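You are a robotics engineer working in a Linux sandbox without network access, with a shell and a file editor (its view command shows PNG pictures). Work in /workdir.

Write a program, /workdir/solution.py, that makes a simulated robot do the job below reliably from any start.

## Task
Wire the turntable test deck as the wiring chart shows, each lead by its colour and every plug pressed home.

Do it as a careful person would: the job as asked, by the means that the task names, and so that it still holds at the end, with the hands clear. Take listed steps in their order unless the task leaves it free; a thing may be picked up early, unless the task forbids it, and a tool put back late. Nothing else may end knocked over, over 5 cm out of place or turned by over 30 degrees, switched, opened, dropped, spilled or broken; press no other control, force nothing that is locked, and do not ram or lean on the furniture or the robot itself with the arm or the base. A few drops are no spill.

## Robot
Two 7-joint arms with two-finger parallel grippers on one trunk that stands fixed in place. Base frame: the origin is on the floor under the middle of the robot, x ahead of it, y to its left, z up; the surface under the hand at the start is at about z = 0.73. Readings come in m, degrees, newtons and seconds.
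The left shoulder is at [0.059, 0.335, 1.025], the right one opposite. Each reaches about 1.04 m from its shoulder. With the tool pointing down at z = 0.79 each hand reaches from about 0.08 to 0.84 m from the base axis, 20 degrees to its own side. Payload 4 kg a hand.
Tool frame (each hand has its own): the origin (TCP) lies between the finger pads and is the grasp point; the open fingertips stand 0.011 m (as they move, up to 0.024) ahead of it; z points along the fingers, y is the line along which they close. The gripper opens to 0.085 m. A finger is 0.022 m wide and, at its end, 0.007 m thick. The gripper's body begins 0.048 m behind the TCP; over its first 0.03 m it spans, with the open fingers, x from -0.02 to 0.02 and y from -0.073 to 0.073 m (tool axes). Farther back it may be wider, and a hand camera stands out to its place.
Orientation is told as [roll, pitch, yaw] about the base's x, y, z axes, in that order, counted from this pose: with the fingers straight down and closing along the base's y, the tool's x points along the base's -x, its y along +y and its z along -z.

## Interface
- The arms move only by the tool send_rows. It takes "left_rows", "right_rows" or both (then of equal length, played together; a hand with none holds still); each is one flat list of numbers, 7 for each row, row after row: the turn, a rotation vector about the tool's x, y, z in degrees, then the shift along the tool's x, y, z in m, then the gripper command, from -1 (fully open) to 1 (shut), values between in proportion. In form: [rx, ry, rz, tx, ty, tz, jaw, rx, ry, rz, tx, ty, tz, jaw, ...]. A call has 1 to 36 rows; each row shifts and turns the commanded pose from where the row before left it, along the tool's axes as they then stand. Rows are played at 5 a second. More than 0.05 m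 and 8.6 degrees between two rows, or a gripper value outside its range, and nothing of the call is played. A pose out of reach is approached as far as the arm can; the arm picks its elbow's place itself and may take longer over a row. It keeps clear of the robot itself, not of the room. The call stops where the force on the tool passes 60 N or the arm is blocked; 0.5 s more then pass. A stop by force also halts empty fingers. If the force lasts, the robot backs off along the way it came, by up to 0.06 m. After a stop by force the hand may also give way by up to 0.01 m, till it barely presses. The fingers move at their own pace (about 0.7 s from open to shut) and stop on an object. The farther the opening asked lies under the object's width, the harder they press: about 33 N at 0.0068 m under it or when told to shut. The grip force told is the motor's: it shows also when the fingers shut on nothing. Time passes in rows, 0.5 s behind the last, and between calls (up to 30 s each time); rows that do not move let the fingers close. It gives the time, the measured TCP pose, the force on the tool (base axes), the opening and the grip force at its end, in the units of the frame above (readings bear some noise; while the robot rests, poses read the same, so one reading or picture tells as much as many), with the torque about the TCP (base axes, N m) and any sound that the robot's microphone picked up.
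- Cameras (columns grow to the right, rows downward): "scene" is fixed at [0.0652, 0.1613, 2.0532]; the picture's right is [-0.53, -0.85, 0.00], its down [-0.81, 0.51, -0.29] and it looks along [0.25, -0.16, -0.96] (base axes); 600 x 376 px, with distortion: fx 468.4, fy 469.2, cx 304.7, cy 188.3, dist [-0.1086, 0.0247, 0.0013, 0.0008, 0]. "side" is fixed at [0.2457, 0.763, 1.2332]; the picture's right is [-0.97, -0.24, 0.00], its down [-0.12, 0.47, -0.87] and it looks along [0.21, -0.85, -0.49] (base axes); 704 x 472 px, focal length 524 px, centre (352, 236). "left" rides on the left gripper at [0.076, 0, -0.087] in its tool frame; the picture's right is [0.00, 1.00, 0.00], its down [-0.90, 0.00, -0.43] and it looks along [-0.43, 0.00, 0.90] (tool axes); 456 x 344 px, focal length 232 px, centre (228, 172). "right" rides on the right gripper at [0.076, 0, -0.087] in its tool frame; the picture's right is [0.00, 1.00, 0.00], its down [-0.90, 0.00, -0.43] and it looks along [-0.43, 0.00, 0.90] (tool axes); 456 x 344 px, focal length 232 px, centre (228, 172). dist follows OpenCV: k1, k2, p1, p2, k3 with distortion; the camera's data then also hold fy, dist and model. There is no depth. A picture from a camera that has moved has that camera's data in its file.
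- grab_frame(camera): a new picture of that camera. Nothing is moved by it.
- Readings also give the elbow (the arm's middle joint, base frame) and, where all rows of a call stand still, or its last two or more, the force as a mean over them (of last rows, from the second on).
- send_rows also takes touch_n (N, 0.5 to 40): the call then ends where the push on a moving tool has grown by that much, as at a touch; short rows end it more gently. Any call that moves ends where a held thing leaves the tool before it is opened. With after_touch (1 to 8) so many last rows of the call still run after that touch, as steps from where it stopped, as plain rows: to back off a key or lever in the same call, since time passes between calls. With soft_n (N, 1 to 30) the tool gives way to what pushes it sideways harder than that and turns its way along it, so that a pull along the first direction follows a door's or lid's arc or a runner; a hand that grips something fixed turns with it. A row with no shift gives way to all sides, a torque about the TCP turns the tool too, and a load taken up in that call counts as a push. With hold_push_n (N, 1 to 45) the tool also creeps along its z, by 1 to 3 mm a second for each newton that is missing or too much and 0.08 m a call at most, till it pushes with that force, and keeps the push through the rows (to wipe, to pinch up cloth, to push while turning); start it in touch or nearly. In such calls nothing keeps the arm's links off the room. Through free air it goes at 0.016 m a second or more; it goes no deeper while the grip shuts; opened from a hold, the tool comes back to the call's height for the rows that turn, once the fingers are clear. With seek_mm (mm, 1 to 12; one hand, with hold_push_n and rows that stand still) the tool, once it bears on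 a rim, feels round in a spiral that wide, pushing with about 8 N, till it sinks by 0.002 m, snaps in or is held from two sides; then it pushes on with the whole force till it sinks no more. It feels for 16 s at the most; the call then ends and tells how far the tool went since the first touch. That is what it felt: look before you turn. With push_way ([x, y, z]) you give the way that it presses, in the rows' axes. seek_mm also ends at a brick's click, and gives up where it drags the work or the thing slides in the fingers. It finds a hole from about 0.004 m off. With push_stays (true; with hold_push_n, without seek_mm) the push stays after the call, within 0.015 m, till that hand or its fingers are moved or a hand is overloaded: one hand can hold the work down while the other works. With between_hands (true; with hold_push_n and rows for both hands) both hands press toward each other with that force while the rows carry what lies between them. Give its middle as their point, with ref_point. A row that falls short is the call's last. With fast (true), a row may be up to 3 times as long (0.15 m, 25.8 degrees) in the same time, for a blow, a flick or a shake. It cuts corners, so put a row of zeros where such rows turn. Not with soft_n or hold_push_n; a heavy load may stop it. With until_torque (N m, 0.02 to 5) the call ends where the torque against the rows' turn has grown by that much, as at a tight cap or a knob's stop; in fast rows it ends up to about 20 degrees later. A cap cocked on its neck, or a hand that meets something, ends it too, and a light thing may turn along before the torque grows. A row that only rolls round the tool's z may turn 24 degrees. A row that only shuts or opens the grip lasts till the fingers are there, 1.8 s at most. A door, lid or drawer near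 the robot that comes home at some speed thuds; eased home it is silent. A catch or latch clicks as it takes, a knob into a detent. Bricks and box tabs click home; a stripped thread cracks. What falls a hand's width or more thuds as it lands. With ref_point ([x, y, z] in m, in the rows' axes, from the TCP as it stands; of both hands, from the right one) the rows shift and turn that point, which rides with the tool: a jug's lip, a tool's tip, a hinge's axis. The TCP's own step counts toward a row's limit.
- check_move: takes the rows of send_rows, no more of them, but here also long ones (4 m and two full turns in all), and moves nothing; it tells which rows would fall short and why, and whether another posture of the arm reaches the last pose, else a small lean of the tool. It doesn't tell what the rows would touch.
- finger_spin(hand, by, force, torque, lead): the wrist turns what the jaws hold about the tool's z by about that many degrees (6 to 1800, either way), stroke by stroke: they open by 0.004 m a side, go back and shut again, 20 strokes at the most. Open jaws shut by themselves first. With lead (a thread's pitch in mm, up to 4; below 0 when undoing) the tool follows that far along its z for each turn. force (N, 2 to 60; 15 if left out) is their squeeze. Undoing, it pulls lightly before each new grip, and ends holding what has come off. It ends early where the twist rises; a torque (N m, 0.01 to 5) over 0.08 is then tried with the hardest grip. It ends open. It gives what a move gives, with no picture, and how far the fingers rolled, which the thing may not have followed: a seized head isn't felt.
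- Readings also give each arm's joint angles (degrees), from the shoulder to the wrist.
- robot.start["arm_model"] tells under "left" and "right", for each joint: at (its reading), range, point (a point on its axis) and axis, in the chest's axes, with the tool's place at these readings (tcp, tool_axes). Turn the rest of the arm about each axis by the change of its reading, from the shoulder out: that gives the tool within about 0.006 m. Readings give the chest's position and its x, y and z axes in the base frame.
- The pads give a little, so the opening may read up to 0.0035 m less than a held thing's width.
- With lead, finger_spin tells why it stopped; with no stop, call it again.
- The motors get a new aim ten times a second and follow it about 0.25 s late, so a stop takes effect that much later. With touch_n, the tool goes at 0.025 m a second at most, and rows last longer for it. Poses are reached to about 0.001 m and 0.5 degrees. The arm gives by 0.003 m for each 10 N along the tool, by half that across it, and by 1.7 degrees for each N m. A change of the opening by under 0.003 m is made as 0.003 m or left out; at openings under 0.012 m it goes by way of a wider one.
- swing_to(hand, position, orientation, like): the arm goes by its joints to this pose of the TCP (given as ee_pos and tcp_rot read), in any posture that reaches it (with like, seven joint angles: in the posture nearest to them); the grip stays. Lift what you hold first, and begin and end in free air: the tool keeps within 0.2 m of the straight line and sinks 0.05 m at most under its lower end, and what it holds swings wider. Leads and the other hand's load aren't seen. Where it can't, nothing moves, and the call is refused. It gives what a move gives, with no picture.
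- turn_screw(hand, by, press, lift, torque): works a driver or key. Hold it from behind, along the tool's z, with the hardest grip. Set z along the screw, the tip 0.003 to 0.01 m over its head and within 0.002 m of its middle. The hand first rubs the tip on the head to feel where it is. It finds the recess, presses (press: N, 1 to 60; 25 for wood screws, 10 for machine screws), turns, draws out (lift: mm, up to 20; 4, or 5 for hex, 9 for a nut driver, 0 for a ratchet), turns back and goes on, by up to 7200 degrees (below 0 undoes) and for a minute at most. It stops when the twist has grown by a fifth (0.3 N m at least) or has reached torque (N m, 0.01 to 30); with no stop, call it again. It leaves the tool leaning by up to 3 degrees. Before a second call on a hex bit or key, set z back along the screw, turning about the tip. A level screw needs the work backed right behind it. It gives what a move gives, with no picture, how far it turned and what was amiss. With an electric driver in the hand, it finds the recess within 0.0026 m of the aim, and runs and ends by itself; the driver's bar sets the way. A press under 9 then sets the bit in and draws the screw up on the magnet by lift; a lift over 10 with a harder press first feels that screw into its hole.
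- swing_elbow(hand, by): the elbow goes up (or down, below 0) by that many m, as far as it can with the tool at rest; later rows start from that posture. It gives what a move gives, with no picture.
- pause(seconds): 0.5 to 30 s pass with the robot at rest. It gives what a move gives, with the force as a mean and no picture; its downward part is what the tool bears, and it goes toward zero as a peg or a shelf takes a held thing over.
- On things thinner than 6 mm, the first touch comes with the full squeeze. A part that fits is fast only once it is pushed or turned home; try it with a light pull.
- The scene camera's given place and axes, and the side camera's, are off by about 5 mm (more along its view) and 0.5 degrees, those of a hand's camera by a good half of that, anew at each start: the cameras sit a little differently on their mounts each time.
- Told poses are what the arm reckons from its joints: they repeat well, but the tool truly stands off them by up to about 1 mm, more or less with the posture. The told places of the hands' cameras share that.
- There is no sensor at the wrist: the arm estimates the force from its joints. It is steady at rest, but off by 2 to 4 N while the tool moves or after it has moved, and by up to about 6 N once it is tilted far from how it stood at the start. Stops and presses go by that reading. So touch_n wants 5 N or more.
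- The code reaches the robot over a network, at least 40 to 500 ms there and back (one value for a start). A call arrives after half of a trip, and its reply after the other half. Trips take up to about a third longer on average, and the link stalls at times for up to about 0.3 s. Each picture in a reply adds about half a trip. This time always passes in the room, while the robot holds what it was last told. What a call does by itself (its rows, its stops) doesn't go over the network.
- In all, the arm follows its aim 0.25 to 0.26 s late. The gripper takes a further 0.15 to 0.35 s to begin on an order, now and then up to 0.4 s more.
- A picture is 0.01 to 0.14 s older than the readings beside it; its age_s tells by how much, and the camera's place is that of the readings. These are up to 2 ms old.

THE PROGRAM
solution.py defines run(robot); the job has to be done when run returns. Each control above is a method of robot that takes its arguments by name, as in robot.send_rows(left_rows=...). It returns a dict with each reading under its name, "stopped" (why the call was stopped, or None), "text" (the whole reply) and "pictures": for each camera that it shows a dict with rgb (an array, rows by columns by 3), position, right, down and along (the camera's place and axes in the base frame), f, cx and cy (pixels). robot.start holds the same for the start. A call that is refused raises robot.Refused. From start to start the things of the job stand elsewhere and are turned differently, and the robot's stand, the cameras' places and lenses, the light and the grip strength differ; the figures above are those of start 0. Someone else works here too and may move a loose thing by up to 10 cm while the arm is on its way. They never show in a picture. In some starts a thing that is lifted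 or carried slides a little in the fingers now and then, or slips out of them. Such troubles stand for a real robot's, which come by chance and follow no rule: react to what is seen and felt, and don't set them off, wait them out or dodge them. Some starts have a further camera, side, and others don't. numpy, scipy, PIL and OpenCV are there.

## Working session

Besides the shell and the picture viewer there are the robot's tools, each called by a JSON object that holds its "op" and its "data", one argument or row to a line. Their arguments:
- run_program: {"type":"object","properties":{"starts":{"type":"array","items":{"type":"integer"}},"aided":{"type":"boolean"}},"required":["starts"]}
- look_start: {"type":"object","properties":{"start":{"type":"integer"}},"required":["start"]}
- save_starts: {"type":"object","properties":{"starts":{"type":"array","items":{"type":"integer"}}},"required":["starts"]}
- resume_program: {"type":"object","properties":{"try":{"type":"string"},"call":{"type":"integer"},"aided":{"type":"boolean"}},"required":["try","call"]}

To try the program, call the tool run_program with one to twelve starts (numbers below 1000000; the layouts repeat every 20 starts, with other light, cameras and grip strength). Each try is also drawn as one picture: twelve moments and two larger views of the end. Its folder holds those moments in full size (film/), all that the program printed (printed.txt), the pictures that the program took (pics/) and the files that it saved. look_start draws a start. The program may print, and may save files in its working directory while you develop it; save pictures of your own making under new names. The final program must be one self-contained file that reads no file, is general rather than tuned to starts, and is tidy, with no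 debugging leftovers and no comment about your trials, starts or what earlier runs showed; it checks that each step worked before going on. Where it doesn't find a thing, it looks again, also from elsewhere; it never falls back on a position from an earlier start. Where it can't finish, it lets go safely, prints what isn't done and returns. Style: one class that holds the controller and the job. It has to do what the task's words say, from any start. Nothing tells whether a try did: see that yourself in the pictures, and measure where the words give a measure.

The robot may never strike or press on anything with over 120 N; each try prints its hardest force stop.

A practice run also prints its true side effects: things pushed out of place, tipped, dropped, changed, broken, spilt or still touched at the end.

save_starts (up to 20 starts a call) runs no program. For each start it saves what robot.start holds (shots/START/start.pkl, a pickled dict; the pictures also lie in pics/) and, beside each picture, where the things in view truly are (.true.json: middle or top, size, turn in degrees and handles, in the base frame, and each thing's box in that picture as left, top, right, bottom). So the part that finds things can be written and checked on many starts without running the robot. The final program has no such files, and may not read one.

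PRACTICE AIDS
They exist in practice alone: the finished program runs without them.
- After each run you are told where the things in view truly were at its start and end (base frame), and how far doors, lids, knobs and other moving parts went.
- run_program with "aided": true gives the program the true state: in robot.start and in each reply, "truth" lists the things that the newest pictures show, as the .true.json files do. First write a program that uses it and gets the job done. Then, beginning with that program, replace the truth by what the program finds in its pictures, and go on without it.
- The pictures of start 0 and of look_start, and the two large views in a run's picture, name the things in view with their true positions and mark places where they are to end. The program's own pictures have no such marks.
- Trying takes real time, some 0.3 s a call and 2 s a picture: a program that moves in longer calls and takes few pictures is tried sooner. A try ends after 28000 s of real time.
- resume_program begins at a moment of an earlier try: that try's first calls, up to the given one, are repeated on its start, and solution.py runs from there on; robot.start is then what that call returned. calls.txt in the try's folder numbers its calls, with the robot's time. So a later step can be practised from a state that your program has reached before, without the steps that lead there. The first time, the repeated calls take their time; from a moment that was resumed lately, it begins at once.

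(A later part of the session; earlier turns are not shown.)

View /workdir/tmp/scene0.png

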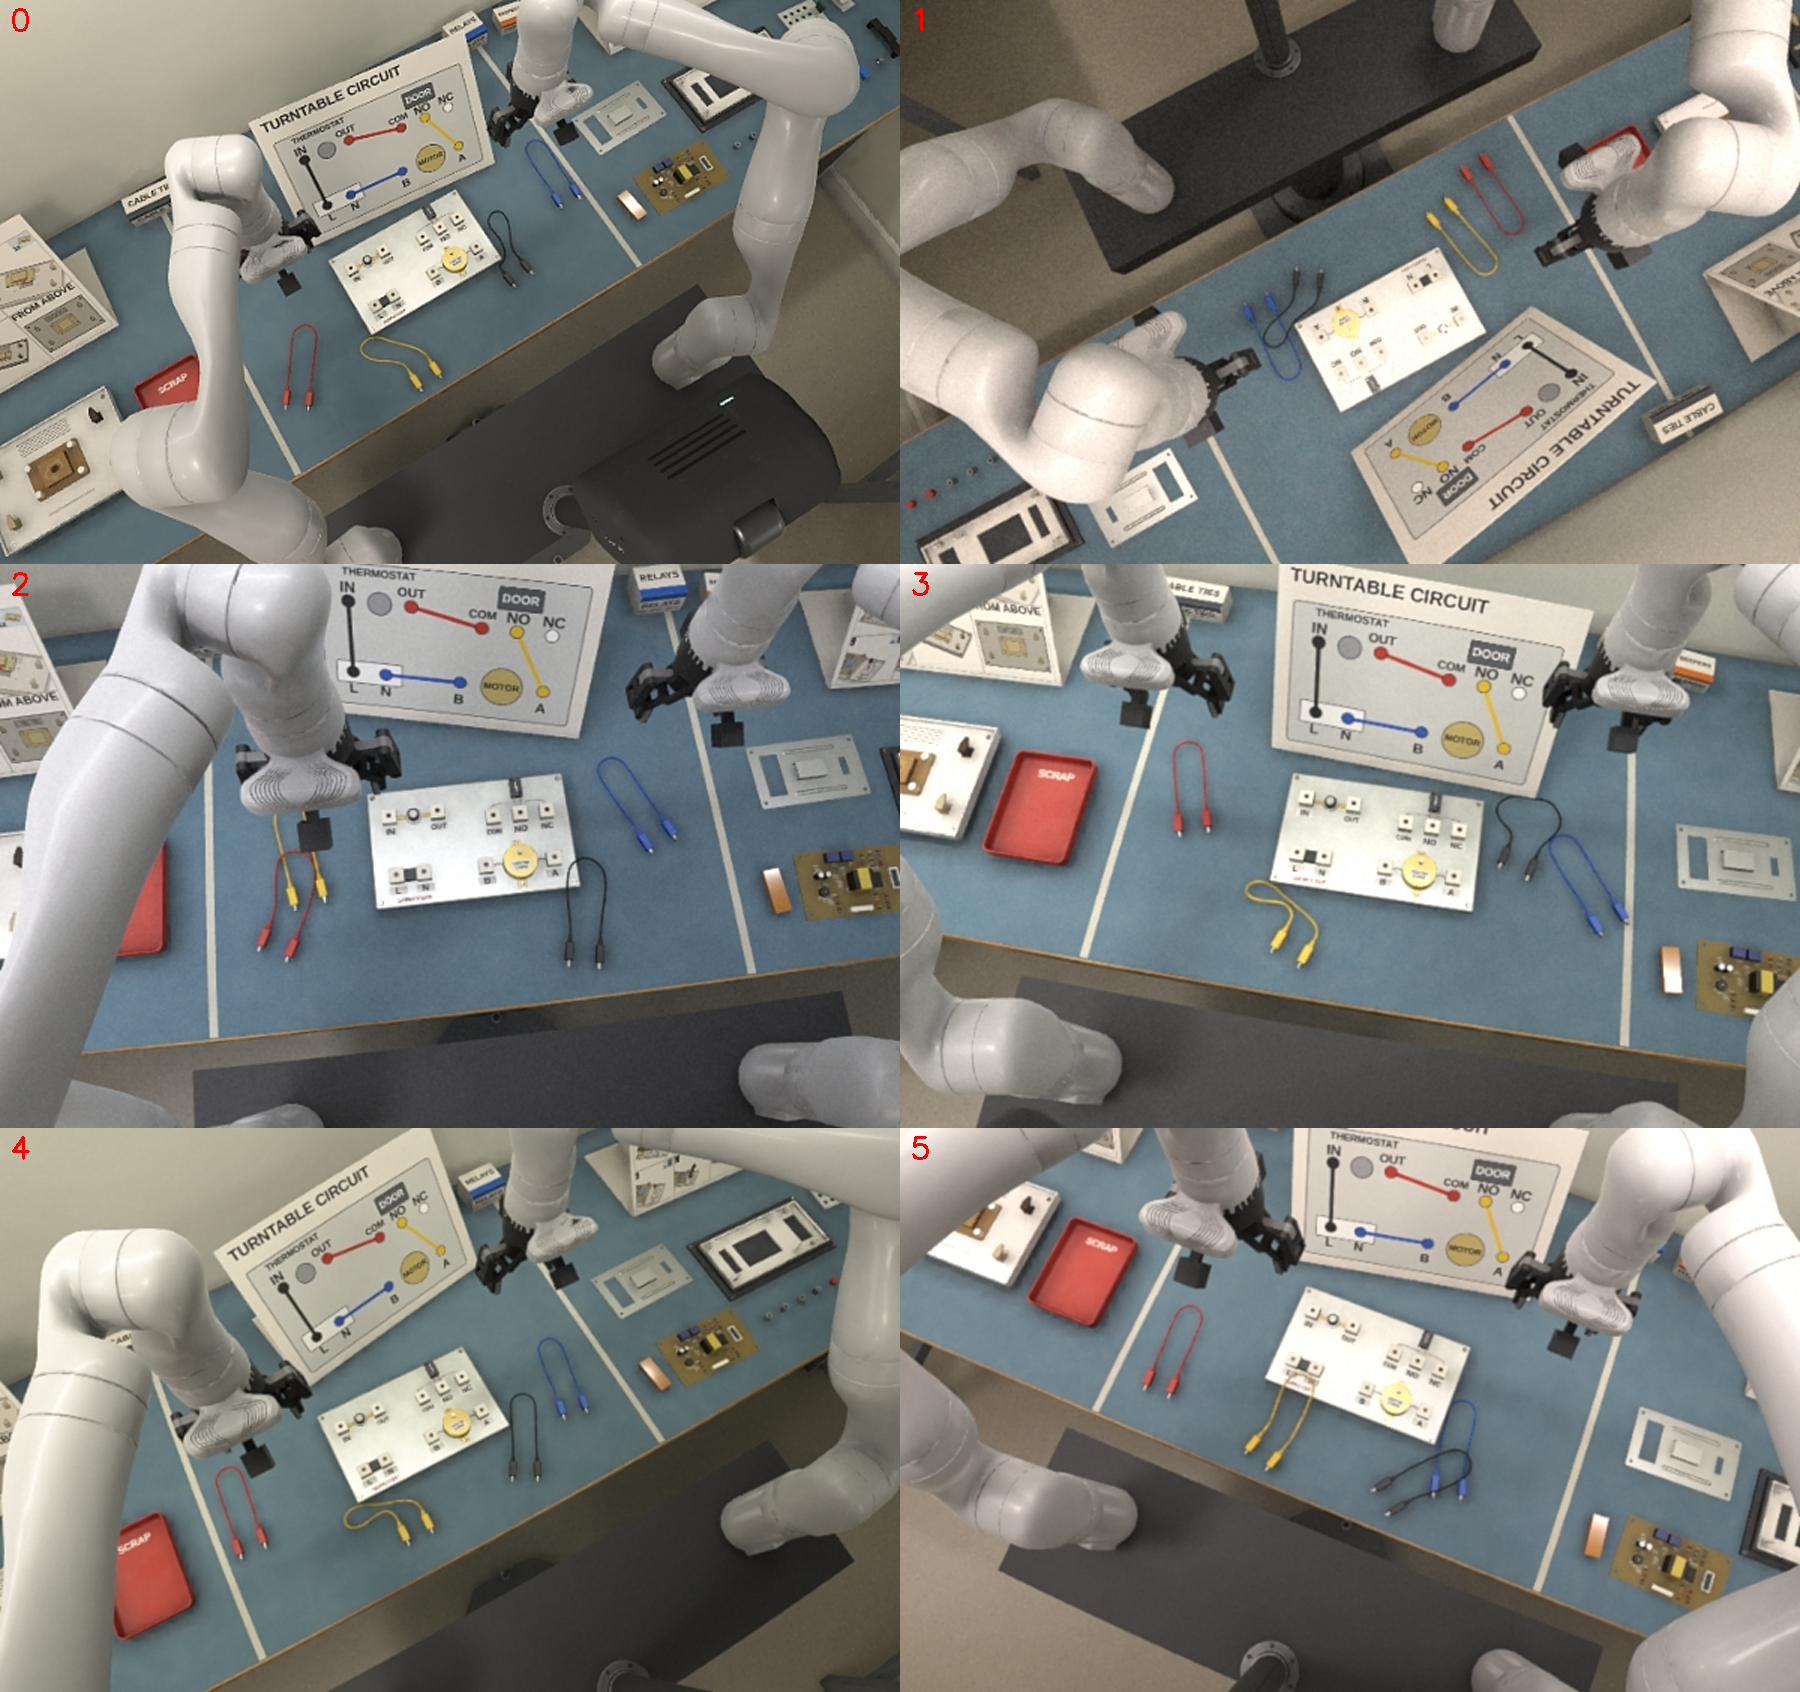

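View /workdir/tmp/scene6.png

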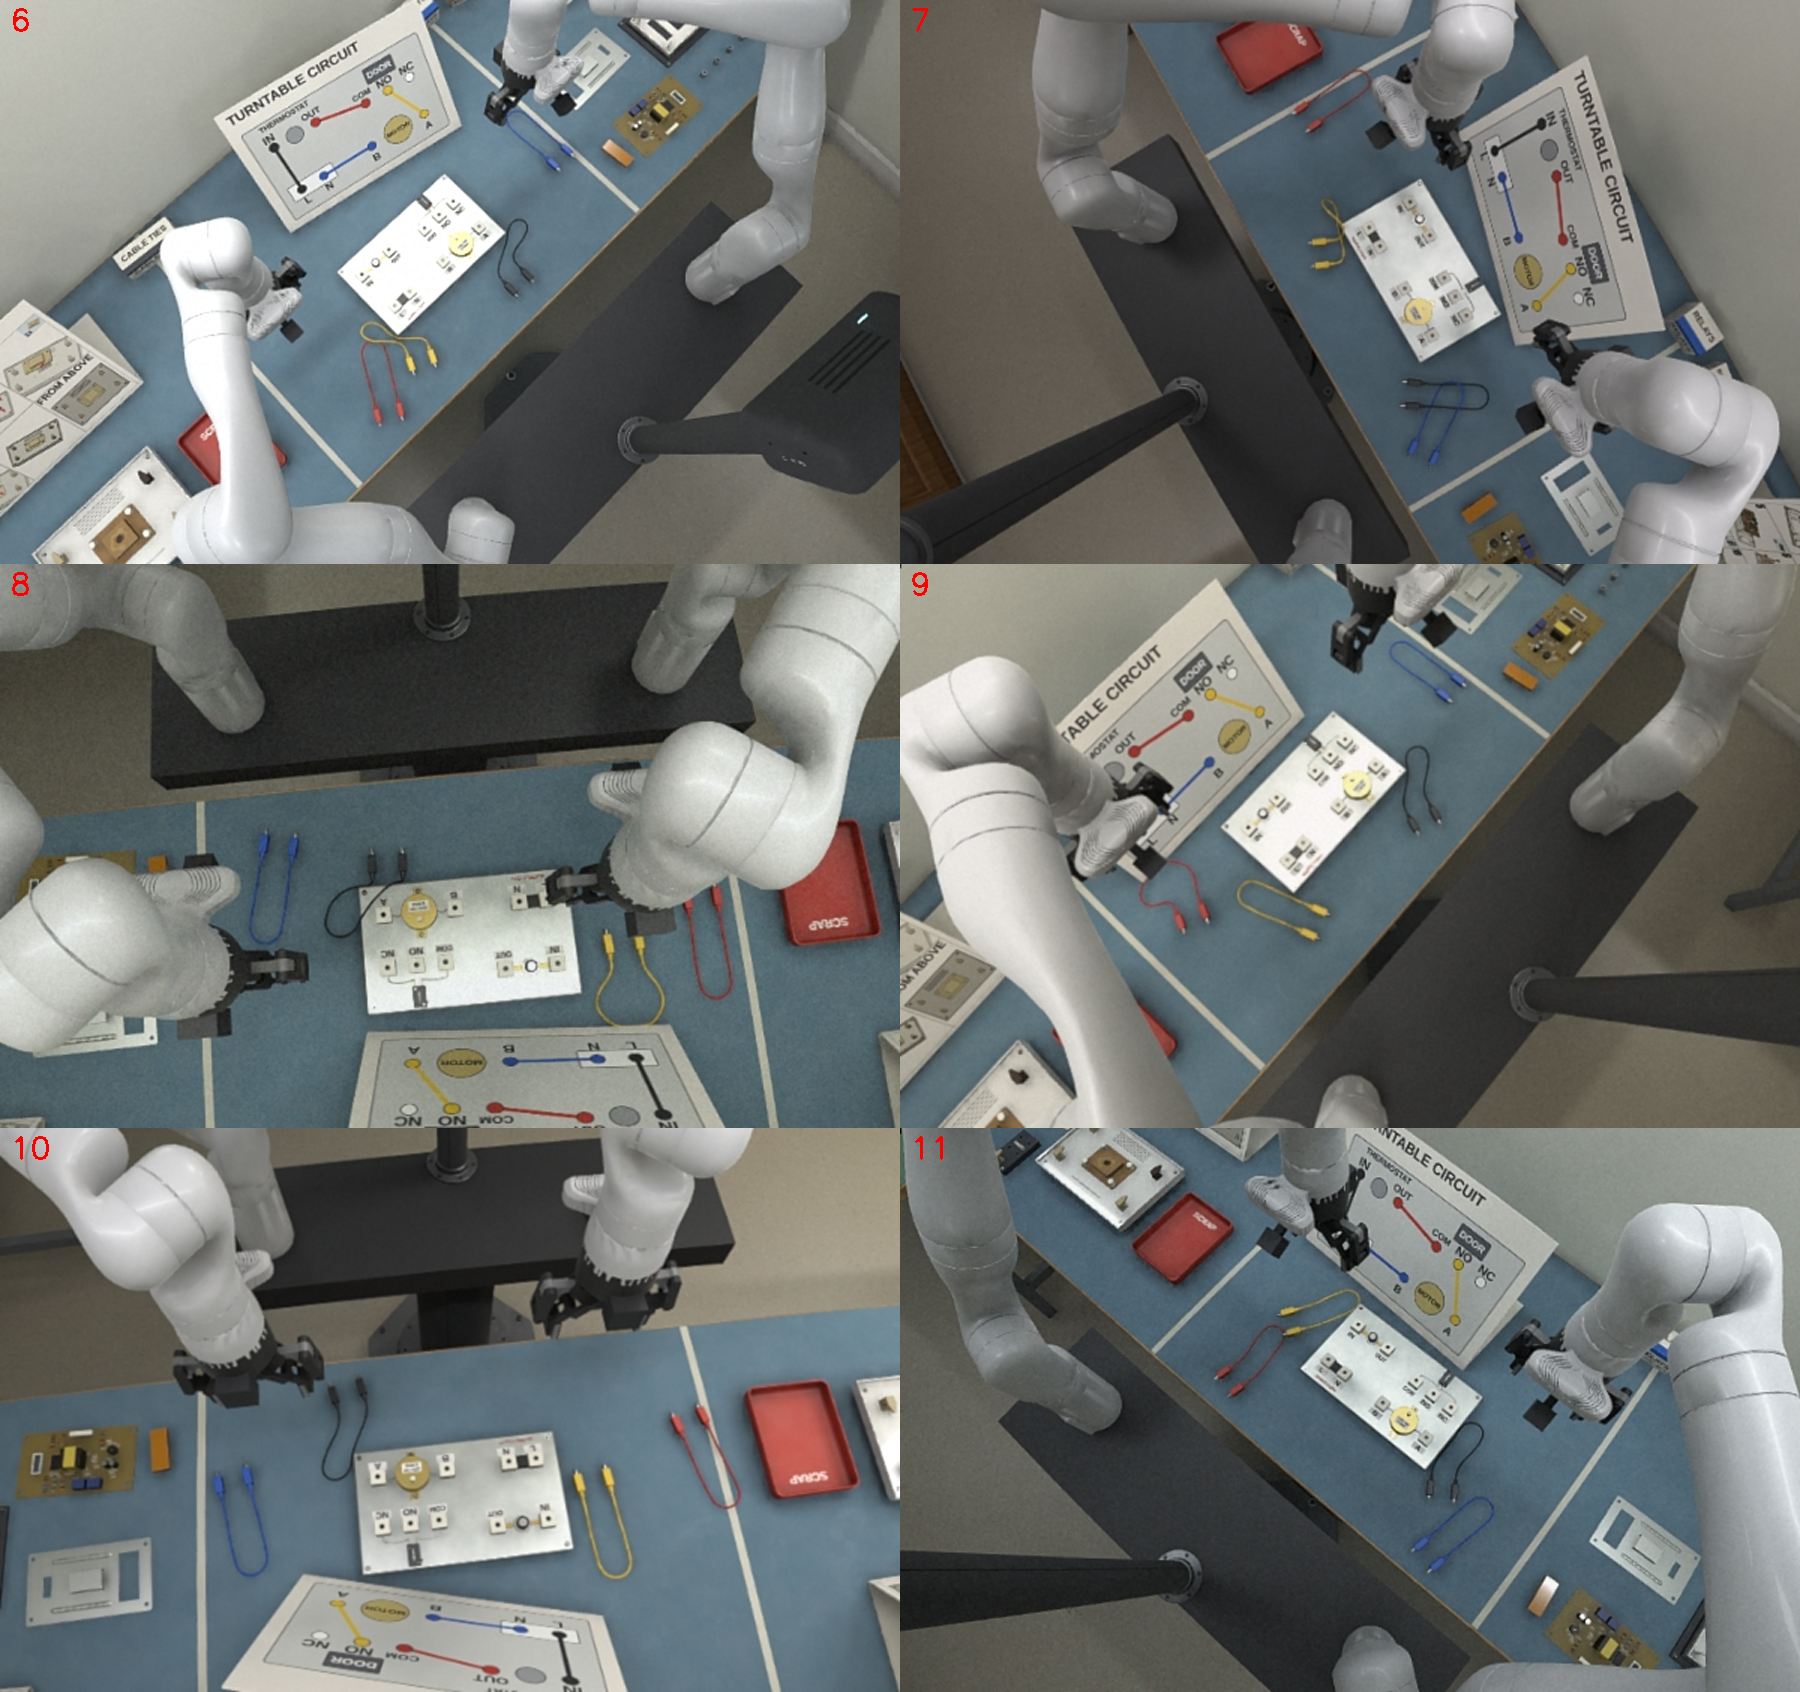

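View /workdir/tmp/scene12.png

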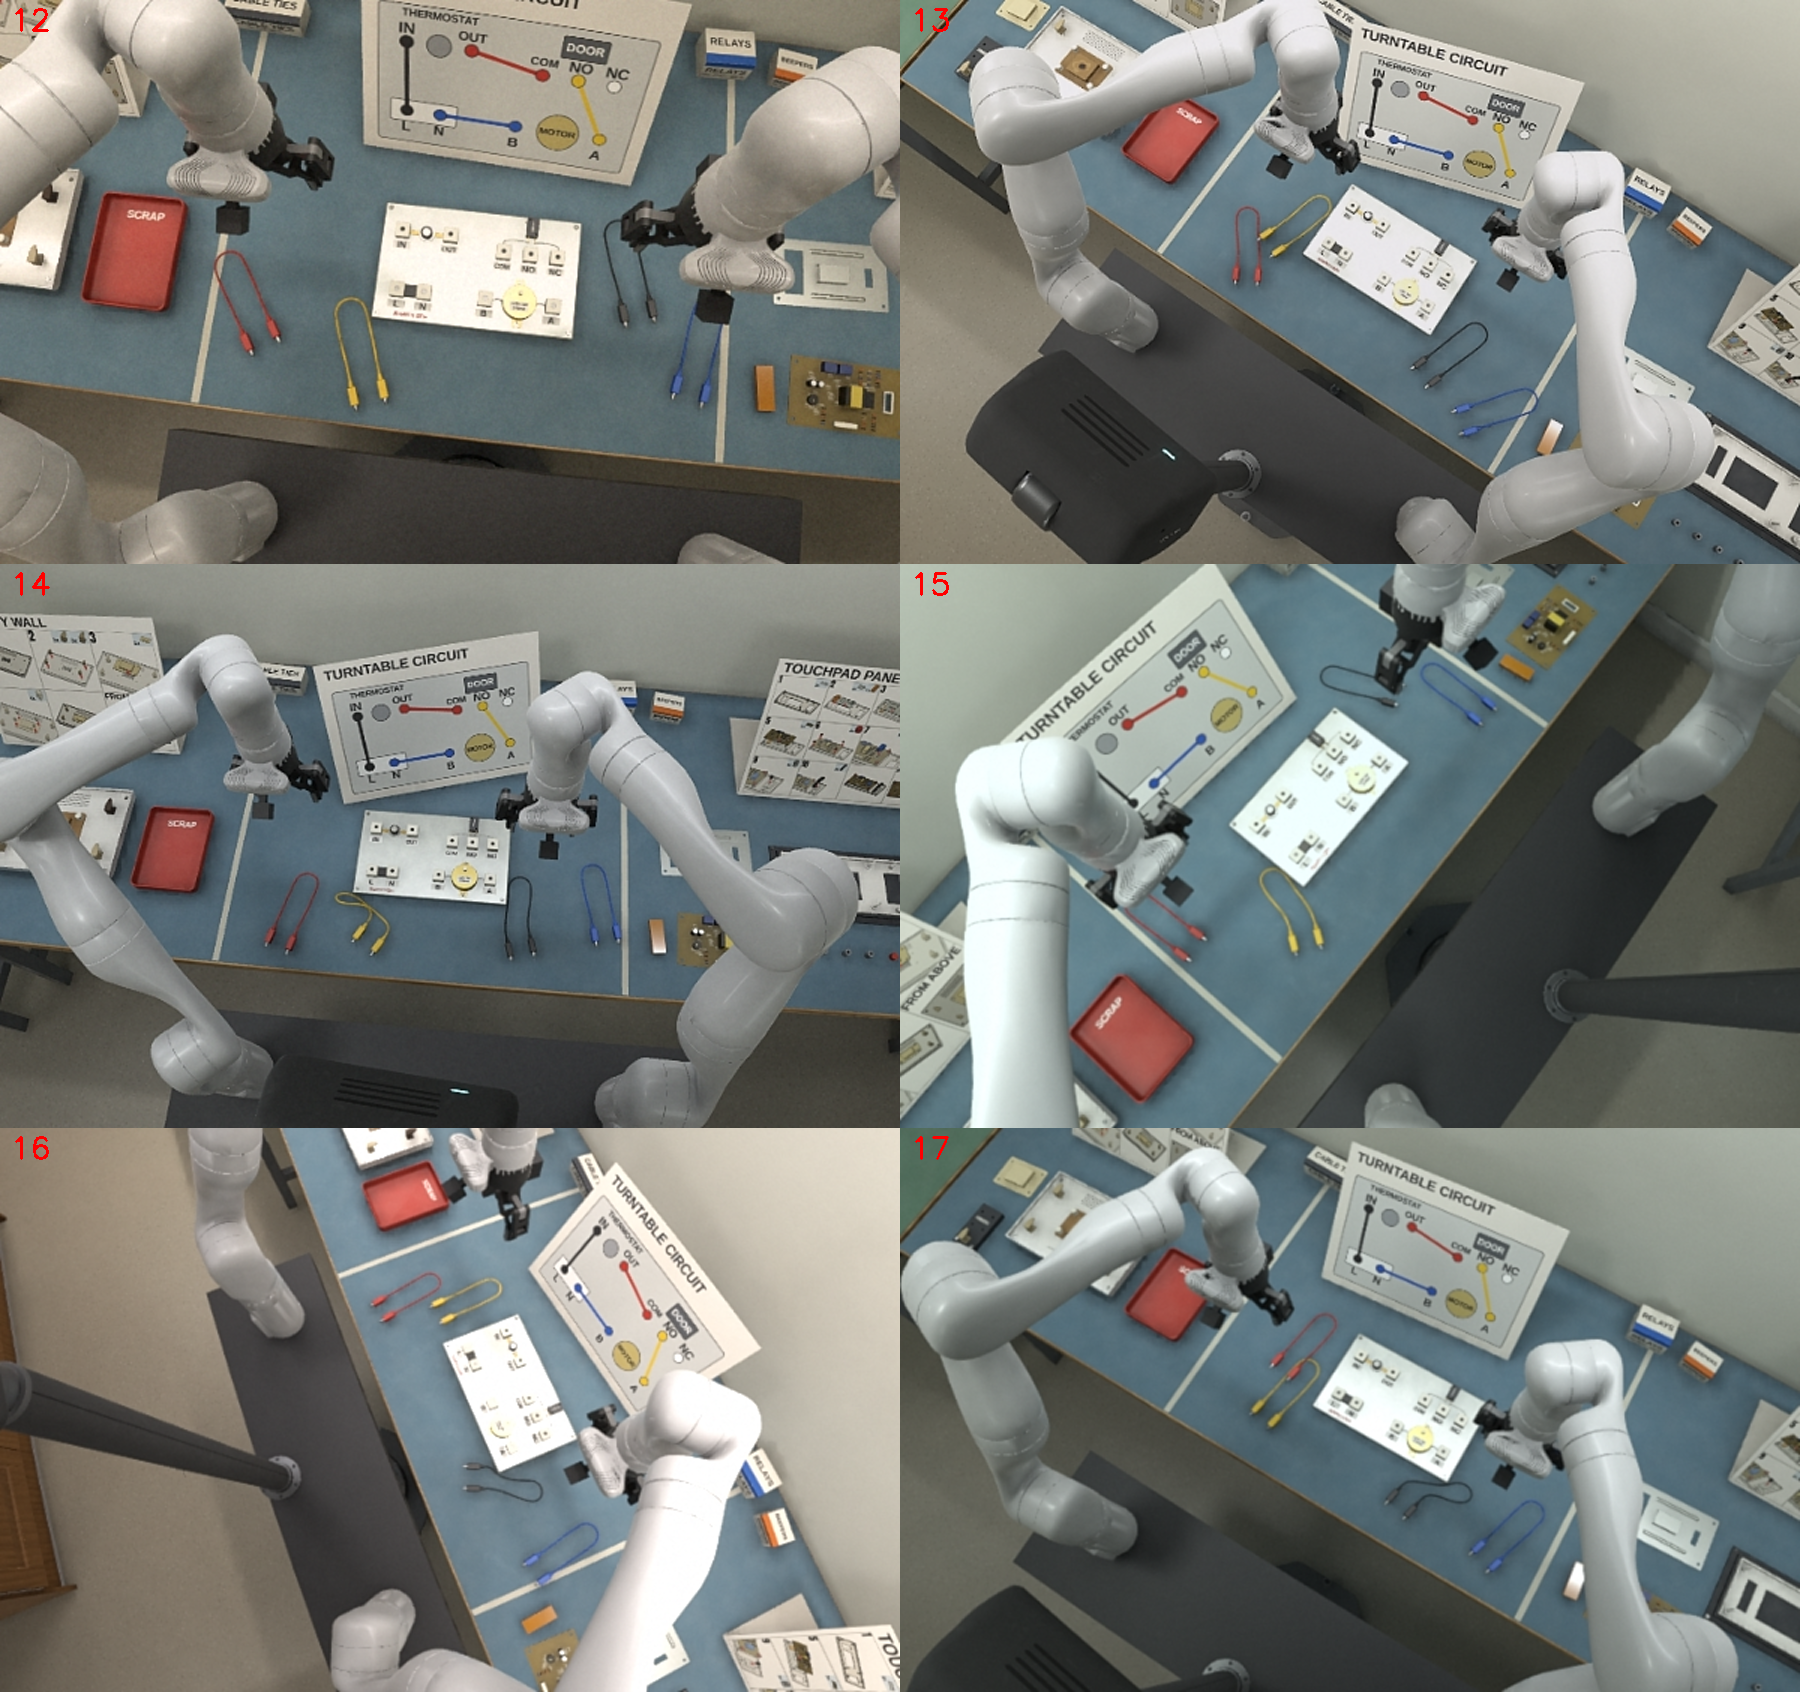

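```bash
cd /workdir; python3 - <<'E'
import json,glob
for i in range(20):
    seen={}
    for f in glob.glob(f'shots/{i}/pics/*.true.json'):
        for t in json.load(open(f))['things']:
            seen[(t['name'],tuple(t['centre']))]=t
    print(i)
    for k,t in sorted(seen.items()):
        if 'plug' in k[0]: print('   ',k,t['yaw'],t['tilt'],t['foot_top_z'])
        elif 'lead' not in k[0]: print('   ',k,t.get('yaw'),t.get('size'))
E
```

```text
0
    ('black plug', (0.364, -0.149, 0.736)) -83.0 90 [0.73, 0.742]
    ('black plug', (0.369, -0.193, 0.736)) -83.0 90 [0.73, 0.742]
    ('blue plug', (0.454, -0.369, 0.736)) -94.0 90 [0.73, 0.742]
    ('blue plug', (0.456, -0.325, 0.736)) -94.0 90 [0.73, 0.742]
    ('display lens', (0.369, -0.45, 0.737)) -85.0 [0.026, 0.066, 0.014]
    ('red plug', (0.362, 0.303, 0.736)) -124.0 90 [0.73, 0.742]
    ('red plug', (0.386, 0.34, 0.736)) -124.0 90 [0.73, 0.742]
    ('scrap tray', (0.469, 0.515, 0.742)) -90.0 [0.135, 0.175, 0.025]
    ('wiring chart', (0.711, -0.06, 0.863)) -95.0 [0.42, 0.193, 0.265]
    ('yellow plug', (0.284, 0.111, 0.736)) -88.0 90 [0.73, 0.742]
    ('yellow plug', (0.286, 0.067, 0.736)) -88.0 90 [0.73, 0.742]
1
    ('black plug', (0.334, -0.164, 0.736)) -124.0 90 [0.73, 0.742]
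    ('black plug', (0.358, -0.127, 0.736)) -124.0 90 [0.73, 0.742]
    ('blue plug', (0.347, -0.271, 0.736)) -92.0 90 [0.73, 0.742]
    ('blue plug', (0.348, -0.227, 0.736)) -92.0 90 [0.73, 0.742]
    ('display lens', (0.369, -0.5, 0.737)) -85.0 [0.026, 0.066, 0.014]
    ('red plug', (0.309, 0.246, 0.736)) -86.0 90 [0.73, 0.742]
    ('red plug', (0.312, 0.203, 0.736)) -86.0 90 [0.73, 0.742]
    ('scrap tray', (0.469, 0.465, 0.742)) -90.0 [0.135, 0.175, 0.025]
    ('wiring chart', (0.717, -0.004, 0.863)) -80.0 [0.42, 0.193, 0.265]
    ('yellow plug', (0.349, 0.146, 0.736)) -78.0 90 [0.73, 0.742]
    ('yellow plug', (0.358, 0.103, 0.736)) -78.0 90 [0.73, 0.742]
2
    ('backing plate', (0.504, -0.505, 0.736)) -88.0 [0.186, 0.104, 0.013]
    ('black plug', (0.256, -0.121, 0.736)) -101.0 90 [0.73, 0.742]
    ('black plug', (0.264, -0.078, 0.736)) -101.0 90 [0.73, 0.742]
    ('blue plug', (0.412, -0.22, 0.736)) -67.0 90 [0.73, 0.742]
    ('blue plug', (0.43, -0.26, 0.736)) -67.0 90 [0.73, 0.742]
    ('display lens', (0.319, -0.4, 0.737)) -85.0 [0.026, 0.066, 0.014]
    ('red plug', (0.314, 0.317, 0.736)) -116.0 90 [0.73, 0.742]
    ('red plug', (0.334, 0.357, 0.736)) -116.0 90 [0.73, 0.742]
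    ('relay carton', (0.844, -0.32, 0.755)) -87.0 [0.08, 0.06, 0.05]
    ('wiring chart', (0.737, 0.036, 0.863)) -104.0 [0.42, 0.193, 0.265]
    ('yellow plug', (0.389, 0.309, 0.736)) -80.0 90 [0.73, 0.742]
    ('yellow plug', (0.397, 0.266, 0.736)) -80.0 90 [0.73, 0.742]
3
    ('backing plate', (0.504, -0.555, 0.736)) -88.0 [0.186, 0.104, 0.013]
    ('black plug', (0.438, -0.238, 0.736)) -107.0 90 [0.73, 0.742]
    ('black plug', (0.451, -0.196, 0.736)) -107.0 90 [0.73, 0.742]
    ('blue plug', (0.367, -0.341, 0.736)) -55.0 90 [0.73, 0.742]
    ('blue plug', (0.392, -0.378, 0.736)) -56.0 90 [0.73, 0.742]
    ('display lens', (0.319, -0.45, 0.737)) -85.0 [0.026, 0.066, 0.014]
    ('red plug', (0.423, 0.294, 0.736)) -71.0 90 [0.73, 0.742]
    ('red plug', (0.437, 0.253, 0.736)) -71.0 90 [0.73, 0.742]
    ('scrap tray', (0.419, 0.515, 0.742)) -90.0 [0.135, 0.175, 0.025]
    ('wiring chart', (0.665, -0.033, 0.863)) -93.0 [0.42, 0.193, 0.265]
    ('yellow plug', (0.257, 0.069, 0.736)) -110.0 90 [0.73, 0.742]
    ('yellow plug', (0.272, 0.11, 0.736)) -110.0 90 [0.73, 0.742]
4
    ('backing plate', (0.554, -0.455, 0.736)) -88.0 [0.186, 0.104, 0.013]
    ('black plug', (0.314, -0.06, 0.736)) -118.0 90 [0.73, 0.742]
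    ('black plug', (0.335, -0.022, 0.736)) -122.0 90 [0.73, 0.742]
    ('blue plug', (0.381, -0.2, 0.736)) -103.0 90 [0.73, 0.742]
    ('blue plug', (0.391, -0.157, 0.736)) -103.0 90 [0.73, 0.742]
    ('display lens', (0.369, -0.35, 0.737)) -85.0 [0.026, 0.066, 0.014]
    ('red plug', (0.431, 0.409, 0.736)) -93.0 90 [0.73, 0.742]
    ('red plug', (0.433, 0.453, 0.736)) -93.0 90 [0.73, 0.742]
    ('wiring chart', (0.788, 0.048, 0.863)) -78.0 [0.42, 0.193, 0.265]
    ('yellow plug', (0.322, 0.149, 0.736)) -91.0 90 [0.73, 0.742]
    ('yellow plug', (0.323, 0.193, 0.736)) -91.0 90 [0.73, 0.742]
5
    ('backing plate', (0.504, -0.505, 0.736)) -88.0 [0.186, 0.104, 0.013]
    ('black plug', (0.241, -0.088, 0.736)) -127.0 90 [0.73, 0.742]
    ('black plug', (0.267, -0.052, 0.736)) -127.0 90 [0.73, 0.742]
    ('blue plug', (0.298, -0.133, 0.736)) -76.0 90 [0.73, 0.742]
    ('blue plug', (0.309, -0.176, 0.736)) -76.0 90 [0.73, 0.742]
    ('display lens', (0.319, -0.4, 0.737)) -85.0 [0.026, 0.066, 0.014]
    ('red plug', (0.285, 0.371, 0.736)) -86.0 90 [0.73, 0.742]
    ('red plug', (0.288, 0.327, 0.736)) -86.0 90 [0.73, 0.742]
    ('relay carton', (0.844, -0.32, 0.755)) -87.0 [0.08, 0.06, 0.05]
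    ('wiring chart', (0.711, 0.049, 0.863)) -79.0 [0.42, 0.193, 0.265]
    ('yellow plug', (0.237, 0.122, 0.736)) -106.0 90 [0.73, 0.742]
    ('yellow plug', (0.249, 0.165, 0.736)) -106.0 90 [0.73, 0.742]
6
    ('backing plate', (0.554, -0.505, 0.736)) -88.0 [0.186, 0.104, 0.013]
    ('black plug', (0.316, -0.077, 0.736)) -92.0 90 [0.73, 0.742]
    ('black plug', (0.317, -0.033, 0.736)) -92.0 90 [0.73, 0.742]
    ('blue plug', (0.444, -0.33, 0.736)) -89.0 90 [0.73, 0.742]
    ('blue plug', (0.444, -0.286, 0.736)) -89.0 90 [0.73, 0.742]
    ('display lens', (0.369, -0.4, 0.737)) -85.0 [0.026, 0.066, 0.014]
    ('red plug', (0.3, 0.286, 0.736)) -119.0 90 [0.73, 0.742]
    ('red plug', (0.321, 0.325, 0.736)) -119.0 90 [0.73, 0.742]
    ('scrap tray', (0.469, 0.565, 0.742)) -90.0 [0.135, 0.175, 0.025]
    ('wiring chart', (0.774, -0.022, 0.863)) -100.0 [0.42, 0.193, 0.265]
    ('yellow plug', (0.33, 0.172, 0.736)) -115.0 90 [0.73, 0.742]
    ('yellow plug', (0.349, 0.212, 0.736)) -115.0 90 [0.73, 0.742]
7
    ('black plug', (0.303, -0.219, 0.736)) -122.0 90 [0.73, 0.742]
    ('black plug', (0.328, -0.182, 0.736)) -125.0 87 [0.73, 0.743]
    ('blue plug', (0.266, -0.291, 0.736)) -55.0 90 [0.73, 0.742]
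    ('blue plug', (0.29, -0.328, 0.736)) -56.0 90 [0.73, 0.742]
    ('display lens', (0.319, -0.45, 0.737)) -85.0 [0.026, 0.066, 0.014]
    ('red plug', (0.406, 0.374, 0.736)) -83.0 90 [0.73, 0.742]
    ('red plug', (0.411, 0.331, 0.736)) -83.0 90 [0.73, 0.742]
    ('wiring chart', (0.683, -0.047, 0.863)) -106.0 [0.42, 0.193, 0.265]
    ('yellow plug', (0.29, 0.092, 0.736)) -113.0 90 [0.73, 0.742]
    ('yellow plug', (0.307, 0.133, 0.736)) -113.0 90 [0.73, 0.742]
8
    ('black plug', (0.322, -0.137, 0.736)) -93.0 90 [0.73, 0.742]
    ('black plug', (0.324, -0.093, 0.736)) -93.0 90 [0.73, 0.742]
    ('blue plug', (0.276, -0.292, 0.736)) -102.0 90 [0.73, 0.742]
    ('blue plug', (0.285, -0.249, 0.736)) -102.0 90 [0.73, 0.742]
    ('display lens', (0.319, -0.45, 0.737)) -85.0 [0.026, 0.066, 0.014]
    ('red plug', (0.418, 0.309, 0.736)) -89.0 90 [0.73, 0.742]
    ('red plug', (0.418, 0.353, 0.736)) -89.0 90 [0.73, 0.742]
    ('wiring chart', (0.673, 0.04, 0.863)) -94.0 [0.42, 0.193, 0.265]
    ('yellow plug', (0.467, 0.23, 0.736)) -88.0 90 [0.73, 0.742]
    ('yellow plug', (0.469, 0.186, 0.736)) -88.0 90 [0.73, 0.742]
9
    ('black plug', (0.265, -0.129, 0.736)) -111.0 90 [0.73, 0.742]
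    ('black plug', (0.281, -0.088, 0.736)) -111.0 90 [0.73, 0.742]
    ('blue plug', (0.4, -0.365, 0.736)) -90.0 90 [0.73, 0.742]
    ('blue plug', (0.4, -0.321, 0.736)) -90.0 90 [0.73, 0.742]
    ('red plug', (0.451, 0.267, 0.736)) -114.0 90 [0.73, 0.742]
    ('red plug', (0.469, 0.307, 0.736)) -114.0 90 [0.73, 0.742]
    ('scrap tray', (0.419, 0.515, 0.742)) -90.0 [0.135, 0.175, 0.025]
    ('wiring chart', (0.669, 0.091, 0.863)) -90.0 [0.42, 0.193, 0.265]
    ('yellow plug', (0.29, 0.172, 0.736)) -72.0 90 [0.73, 0.742]
    ('yellow plug', (0.303, 0.13, 0.736)) -72.0 90 [0.73, 0.742]
10
    ('black plug', (0.347, -0.191, 0.736)) -79.0 90 [0.73, 0.742]
    ('black plug', (0.356, -0.234, 0.736)) -79.0 90 [0.73, 0.742]
    ('blue plug', (0.47, -0.369, 0.736)) -79.0 90 [0.73, 0.742]
    ('blue plug', (0.478, -0.412, 0.736)) -79.0 90 [0.73, 0.742]
    ('display lens', (0.419, -0.5, 0.737)) -85.0 [0.026, 0.066, 0.014]
    ('red plug', (0.457, 0.324, 0.736)) -77.0 90 [0.73, 0.742]
    ('red plug', (0.467, 0.281, 0.736)) -77.0 90 [0.73, 0.742]
    ('wiring chart', (0.773, -0.114, 0.863)) -105.0 [0.42, 0.193, 0.265]
    ('yellow plug', (0.535, 0.159, 0.736)) -85.0 90 [0.73, 0.742]
    ('yellow plug', (0.539, 0.115, 0.736)) -86.0 90 [0.73, 0.742]
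11
    ('black plug', (0.338, -0.238, 0.736)) -59.0 90 [0.73, 0.742]
    ('black plug', (0.361, -0.276, 0.736)) -59.0 90 [0.73, 0.742]
    ('blue plug', (0.242, -0.325, 0.736)) -102.0 90 [0.73, 0.742]
    ('blue plug', (0.251, -0.282, 0.736)) -102.0 90 [0.73, 0.742]
    ('display lens', (0.319, -0.5, 0.737)) -85.0 [0.026, 0.066, 0.014]
    ('red plug', (0.249, 0.153, 0.736)) -102.0 90 [0.73, 0.742]
    ('red plug', (0.258, 0.196, 0.736)) -102.0 90 [0.73, 0.742]
    ('wiring chart', (0.666, 0.057, 0.863)) -94.0 [0.42, 0.193, 0.265]
    ('yellow plug', (0.406, 0.152, 0.736)) -122.0 90 [0.73, 0.742]
    ('yellow plug', (0.43, 0.189, 0.736)) -122.0 90 [0.73, 0.742]
12
    ('black plug', (0.403, -0.183, 0.736)) -74.0 90 [0.73, 0.742]
    ('black plug', (0.415, -0.226, 0.736)) -74.0 90 [0.73, 0.742]
    ('blue plug', (0.298, -0.31, 0.736)) -101.0 90 [0.73, 0.742]
    ('blue plug', (0.306, -0.267, 0.736)) -101.0 90 [0.73, 0.742]
    ('display lens', (0.319, -0.4, 0.737)) -85.0 [0.026, 0.066, 0.014]
    ('red plug', (0.298, 0.366, 0.736)) -56.0 90 [0.73, 0.742]
    ('red plug', (0.322, 0.33, 0.736)) -56.0 90 [0.73, 0.742]
    ('scrap tray', (0.419, 0.565, 0.742)) -90.0 [0.135, 0.175, 0.025]
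    ('wiring chart', (0.715, 0.024, 0.863)) -93.0 [0.42, 0.193, 0.265]
    ('yellow plug', (0.238, 0.198, 0.736)) -70.0 90 [0.73, 0.742]
    ('yellow plug', (0.253, 0.157, 0.736)) -70.0 90 [0.73, 0.742]
13
    ('backing plate', (0.504, -0.555, 0.736)) -88.0 [0.186, 0.104, 0.013]
    ('black plug', (0.287, -0.21, 0.736)) -110.0 90 [0.73, 0.742]
    ('black plug', (0.301, -0.169, 0.736)) -110.0 90 [0.73, 0.742]
    ('blue plug', (0.245, -0.315, 0.736)) -130.0 90 [0.73, 0.742]
    ('blue plug', (0.273, -0.281, 0.736)) -130.0 90 [0.73, 0.742]
    ('display lens', (0.319, -0.45, 0.737)) -85.0 [0.026, 0.066, 0.014]
    ('red plug', (0.25, 0.224, 0.736)) -60.0 90 [0.73, 0.742]
    ('red plug', (0.272, 0.186, 0.736)) -60.0 90 [0.73, 0.742]
    ('relay carton', (0.844, -0.37, 0.755)) -87.0 [0.08, 0.06, 0.05]
    ('wiring chart', (0.723, 0.033, 0.863)) -74.0 [0.42, 0.193, 0.265]
    ('yellow plug', (0.335, 0.184, 0.736)) -110.0 90 [0.73, 0.742]
    ('yellow plug', (0.351, 0.225, 0.736)) -110.0 90 [0.73, 0.742]
14
    ('black plug', (0.318, -0.121, 0.736)) -75.0 90 [0.73, 0.742]
    ('black plug', (0.33, -0.164, 0.736)) -75.0 90 [0.73, 0.742]
    ('blue plug', (0.359, -0.281, 0.736)) -78.0 90 [0.73, 0.742]
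    ('blue plug', (0.368, -0.324, 0.736)) -78.0 90 [0.73, 0.742]
    ('display lens', (0.369, -0.4, 0.737)) -85.0 [0.026, 0.066, 0.014]
    ('red plug', (0.295, 0.294, 0.736)) -104.0 90 [0.73, 0.742]
    ('red plug', (0.306, 0.337, 0.736)) -104.0 90 [0.73, 0.742]
    ('scrap tray', (0.469, 0.565, 0.742)) -90.0 [0.135, 0.175, 0.025]
    ('wiring chart', (0.75, 0.059, 0.863)) -74.0 [0.42, 0.193, 0.265]
    ('yellow plug', (0.306, 0.13, 0.736)) -120.0 90 [0.73, 0.742]
    ('yellow plug', (0.327, 0.168, 0.736)) -120.0 90 [0.73, 0.742]
15
    ('black plug', (0.512, -0.234, 0.736)) -69.0 90 [0.73, 0.742]
    ('black plug', (0.528, -0.275, 0.736)) -69.0 90 [0.73, 0.742]
    ('blue plug', (0.363, -0.353, 0.736)) -93.0 90 [0.73, 0.742]
    ('blue plug', (0.365, -0.309, 0.736)) -93.0 90 [0.73, 0.742]
    ('cable tie carton', (0.889, 0.38, 0.75)) -94.0 [0.13, 0.05, 0.04]
    ('display lens', (0.369, -0.45, 0.737)) -85.0 [0.026, 0.066, 0.014]
    ('red plug', (0.494, 0.36, 0.736)) -86.0 90 [0.73, 0.742]
    ('red plug', (0.497, 0.316, 0.736)) -86.0 90 [0.73, 0.742]
    ('scrap tray', (0.469, 0.515, 0.742)) -90.0 [0.135, 0.175, 0.025]
    ('wiring chart', (0.769, 0.073, 0.863)) -94.0 [0.42, 0.193, 0.265]
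    ('yellow plug', (0.332, 0.191, 0.736)) -126.0 90 [0.73, 0.742]
    ('yellow plug', (0.357, 0.227, 0.736)) -126.0 90 [0.73, 0.742]
16
    ('backing plate', (0.504, -0.555, 0.736)) -88.0 [0.186, 0.104, 0.013]
    ('black plug', (0.297, -0.167, 0.736)) -113.0 90 [0.73, 0.742]
    ('black plug', (0.314, -0.126, 0.736)) -113.0 90 [0.73, 0.742]
    ('blue plug', (0.347, -0.343, 0.736)) -80.0 90 [0.73, 0.742]
    ('blue plug', (0.355, -0.386, 0.736)) -80.0 90 [0.73, 0.742]
    ('display lens', (0.319, -0.45, 0.737)) -85.0 [0.026, 0.066, 0.014]
    ('red plug', (0.263, 0.287, 0.736)) -79.0 90 [0.73, 0.742]
    ('red plug', (0.271, 0.244, 0.736)) -80.0 90 [0.73, 0.742]
    ('scrap tray', (0.419, 0.515, 0.742)) -90.0 [0.135, 0.175, 0.025]
    ('wiring chart', (0.733, 0.04, 0.863)) -82.0 [0.42, 0.193, 0.265]
    ('yellow plug', (0.383, 0.232, 0.736)) -84.0 90 [0.73, 0.742]
    ('yellow plug', (0.387, 0.188, 0.736)) -84.0 90 [0.73, 0.742]
17
    ('backing plate', (0.604, -0.555, 0.736)) -88.0 [0.186, 0.104, 0.013]
    ('black plug', (0.373, -0.125, 0.736)) -101.0 90 [0.73, 0.742]
    ('black plug', (0.382, -0.082, 0.736)) -101.0 90 [0.73, 0.742]
    ('blue plug', (0.366, -0.307, 0.736)) -108.0 90 [0.73, 0.742]
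    ('blue plug', (0.379, -0.265, 0.736)) -108.0 90 [0.73, 0.742]
    ('display lens', (0.419, -0.45, 0.737)) -85.0 [0.026, 0.066, 0.014]
    ('red plug', (0.496, 0.209, 0.736)) -99.0 90 [0.73, 0.742]
    ('red plug', (0.502, 0.252, 0.736)) -98.0 90 [0.73, 0.742]
    ('scrap tray', (0.519, 0.515, 0.742)) -90.0 [0.135, 0.175, 0.025]
    ('wiring chart', (0.822, 0.071, 0.863)) -86.0 [0.42, 0.193, 0.265]
    ('yellow plug', (0.392, 0.188, 0.736)) -100.0 90 [0.73, 0.742]
    ('yellow plug', (0.4, 0.231, 0.736)) -100.0 90 [0.73, 0.742]
18
    ('backing plate', (0.504, -0.555, 0.736)) -88.0 [0.186, 0.104, 0.013]
    ('black plug', (0.303, -0.128, 0.736)) -73.0 90 [0.73, 0.742]
    ('black plug', (0.315, -0.17, 0.736)) -73.0 90 [0.73, 0.742]
    ('blue plug', (0.355, -0.311, 0.736)) -106.0 90 [0.73, 0.742]
    ('blue plug', (0.367, -0.268, 0.736)) -106.0 90 [0.73, 0.742]
    ('display lens', (0.319, -0.45, 0.737)) -85.0 [0.026, 0.066, 0.014]
    ('red plug', (0.414, 0.335, 0.736)) -115.0 90 [0.73, 0.742]
    ('red plug', (0.433, 0.373, 0.736)) -119.0 90 [0.73, 0.742]
    ('wiring chart', (0.681, -0.126, 0.863)) -89.0 [0.42, 0.193, 0.265]
    ('yellow plug', (0.421, 0.231, 0.736)) -79.0 90 [0.73, 0.742]
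    ('yellow plug', (0.435, 0.19, 0.736)) -73.0 90 [0.73, 0.742]
19
    ('black plug', (0.249, -0.077, 0.736)) -91.0 90 [0.73, 0.742]
    ('black plug', (0.25, -0.033, 0.736)) -91.0 90 [0.73, 0.742]
    ('blue plug', (0.324, -0.279, 0.736)) -100.0 90 [0.73, 0.742]
    ('blue plug', (0.332, -0.236, 0.736)) -100.0 90 [0.73, 0.742]
    ('display lens', (0.319, -0.4, 0.737)) -85.0 [0.026, 0.066, 0.014]
    ('red plug', (0.363, 0.414, 0.736)) -78.0 90 [0.73, 0.742]
    ('red plug', (0.372, 0.371, 0.736)) -78.0 90 [0.73, 0.742]
    ('scrap tray', (0.419, 0.565, 0.742)) -90.0 [0.135, 0.175, 0.025]
    ('wiring chart', (0.765, 0.041, 0.863)) -87.0 [0.42, 0.193, 0.265]
    ('yellow plug', (0.283, 0.165, 0.736)) -94.0 90 [0.73, 0.742]
    ('yellow plug', (0.287, 0.209, 0.736)) -94.0 90 [0.73, 0.742]
```

{"op": "look_start", "data": {
  "start": 5
}}

```text
clock: 0.0
left_ee_pos: [0.4201, 0.1883, 1.0854]
left_tcp_rot: [-0.1, -0.1, 0.0]
left_wrist_force: [0.0, 0.0, 0.0]
left_torque: [0.0, 0.0, 0.0]
left_finger_gap: 0.0853
left_finger_force: 0.0
left_joint angles: [-3.9, 12.7, -31.9, 86.8, 6.7, 82.3, 151.7]
left_elbow: [0.148, 0.3421, 1.4361]
right_ee_pos: [0.5136, -0.1767, 1.0191]
right_tcp_rot: [0.0, 0.0, 0.1]
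right_wrist_force: [0.0, 0.0, 0.0]
right_torque: [0.0, 0.0, 0.0]
right_finger_gap: 0.0853
right_finger_force: 0.1
right_joint angles: [-8.7, 31.5, -46.2, 78.9, 22.6, 79.0, 142.6]
right_elbow: [0.2719, -0.3699, 1.386]
chest position: [-0.0001, -0.0001, 1.025]
chest axes: [[1.0, 0.0, 0.0], [0.0, 1.0, 0.0], [0.0, 0.0, 1.0]]
pictures: runs/002_start5/pics/000_scene.png, runs/002_start5/pics/000_right.png, runs/002_start5/pics/000_left.png, runs/002_start5/pics/000_side.png
```

```bash
cd /workdir; cat > tmp/base.py <<'E'
import numpy as np, cv2, pickle, time, os
from scipy.spatial.transform import Rotation as Rot
R0 = np.diag([-1.0, 1.0, -1.0])
def rpy(r): return Rot.from_euler('xyz', r, degrees=True).as_matrix() @ R0
def torpy(R): return Rot.from_matrix(R @ R0.T).as_euler('xyz', degrees=True)
class B:
    def __init__(s, robot):
        s.r = robot; s.last = robot.start; s.jaw = {'left': -1, 'right': -1}; s.n=0
        s.cmd = {h: s.pose(h) for h in s.jaw}
    def pose(s, h): return np.array(s.last[h + '_ee_pos']), rpy(s.last[h + '_tcp_rot'])
    def rows(s, h, p, R, jaw, step=0.04, turn=8.0):
        p0, Ra = s.pose(h)
        rv = Rot.from_matrix(Ra.T @ R).as_rotvec()
        n = int(max(1, np.ceil(np.linalg.norm(p - p0) / step), np.ceil(np.degrees(np.linalg.norm(rv)) / turn)))
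        out = []
        for i in range(n):
            Ri = Ra @ Rot.from_rotvec(rv * i / n).as_matrix()
            out.append(list(np.degrees(rv / n)) + list(Ri.T @ (p - p0) / n) + [jaw])
        return out
    def move(s, h, p, R, jaw=None, step=0.04, turn=8.0, **kw):
        if jaw is not None: s.jaw[h] = jaw
        p = np.array(p, float)
        rows = s.rows(h, p, R, s.jaw[h], step, turn)
        for k in range(0, len(rows), 36):
            t=time.time()
            s.last = s.r.send_rows(**{h + '_rows': [float(v) for r in rows[k:k+36] for v in r]}, **kw)
            q, Q = s.pose(h)
            print('move', h, np.round(p,4), 'err', np.round((q - p)*1000, 1), np.round(np.degrees(Rot.from_matrix(Q@R.T).as_rotvec()),1), 'F', s.last[h+'_wrist_force'], 'gap', s.last[h+'_finger_gap'], s.last[h+'_finger_force'], 'J', s.last[h+'_joint angles'], s.last['stopped'], list(s.last.get('pictures',{})), round(time.time()-t,1), s.last['clock'])
            if s.last['stopped']: break
        return s.last
    def snap(s, cam, name=None):
        t=time.time()
        r = s.r.grab_frame(camera=cam)
        p = r['pictures'][cam]
        s.n+=1
        pickle.dump((p,{k:v for k,v in s.last.items() if k!='pictures'}, r.get('truth')), open(f'snap{s.n:02d}_{name or cam}.pkl', 'wb'))
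        print('snap',s.n,cam,round(time.time()-t,1))
        return p
E
cat tmp/base.py > solution.py; cat >> solution.py <<'E'
def run(robot):
    print(os.getcwd(), os.path.exists('/workdir/tmp'))
    b = B(robot)
    b.move('right', [0.45,-0.35,1.05], rpy([0,0,0]))
    print(b.last['text'])
    b.move('left', [0.45,0.0,0.95], rpy([0,20,0]))
    r = robot.grab_frame(camera='left'); print(r['text'], r.keys())
    b.snap('left')
    b.move('left', [0.47,0.0,0.85], rpy([0,10,0]))
    b.snap('left')
    b.move('left', [0.47,0.07,0.81], rpy([0,0,0]))
    b.snap('left')
    b.snap('side')
    b.move('left', [0.47,-0.09,0.81], rpy([0,0,0]))
    b.snap('left')
    b.move('left', [0.40,-0.09,0.82], rpy([0,-30,0]))
    b.snap('left')
    b.snap('side')
    b.move('left', [0.40,0.07,0.82], rpy([0,-30,0]))
    b.snap('left')
    b.move('left', [0.31,0.09,0.80], rpy([0,0,0]))
    b.snap('left')
    b.move('left', [0.30,0.09,0.77], rpy([0,0,0]))
    b.snap('left')
    b.move('left', [0.30,0.09,0.78], rpy([0,45,0]))
    b.snap('left')
    b.snap('side')
    b.snap('scene')
E
```

```text
(no output)
```

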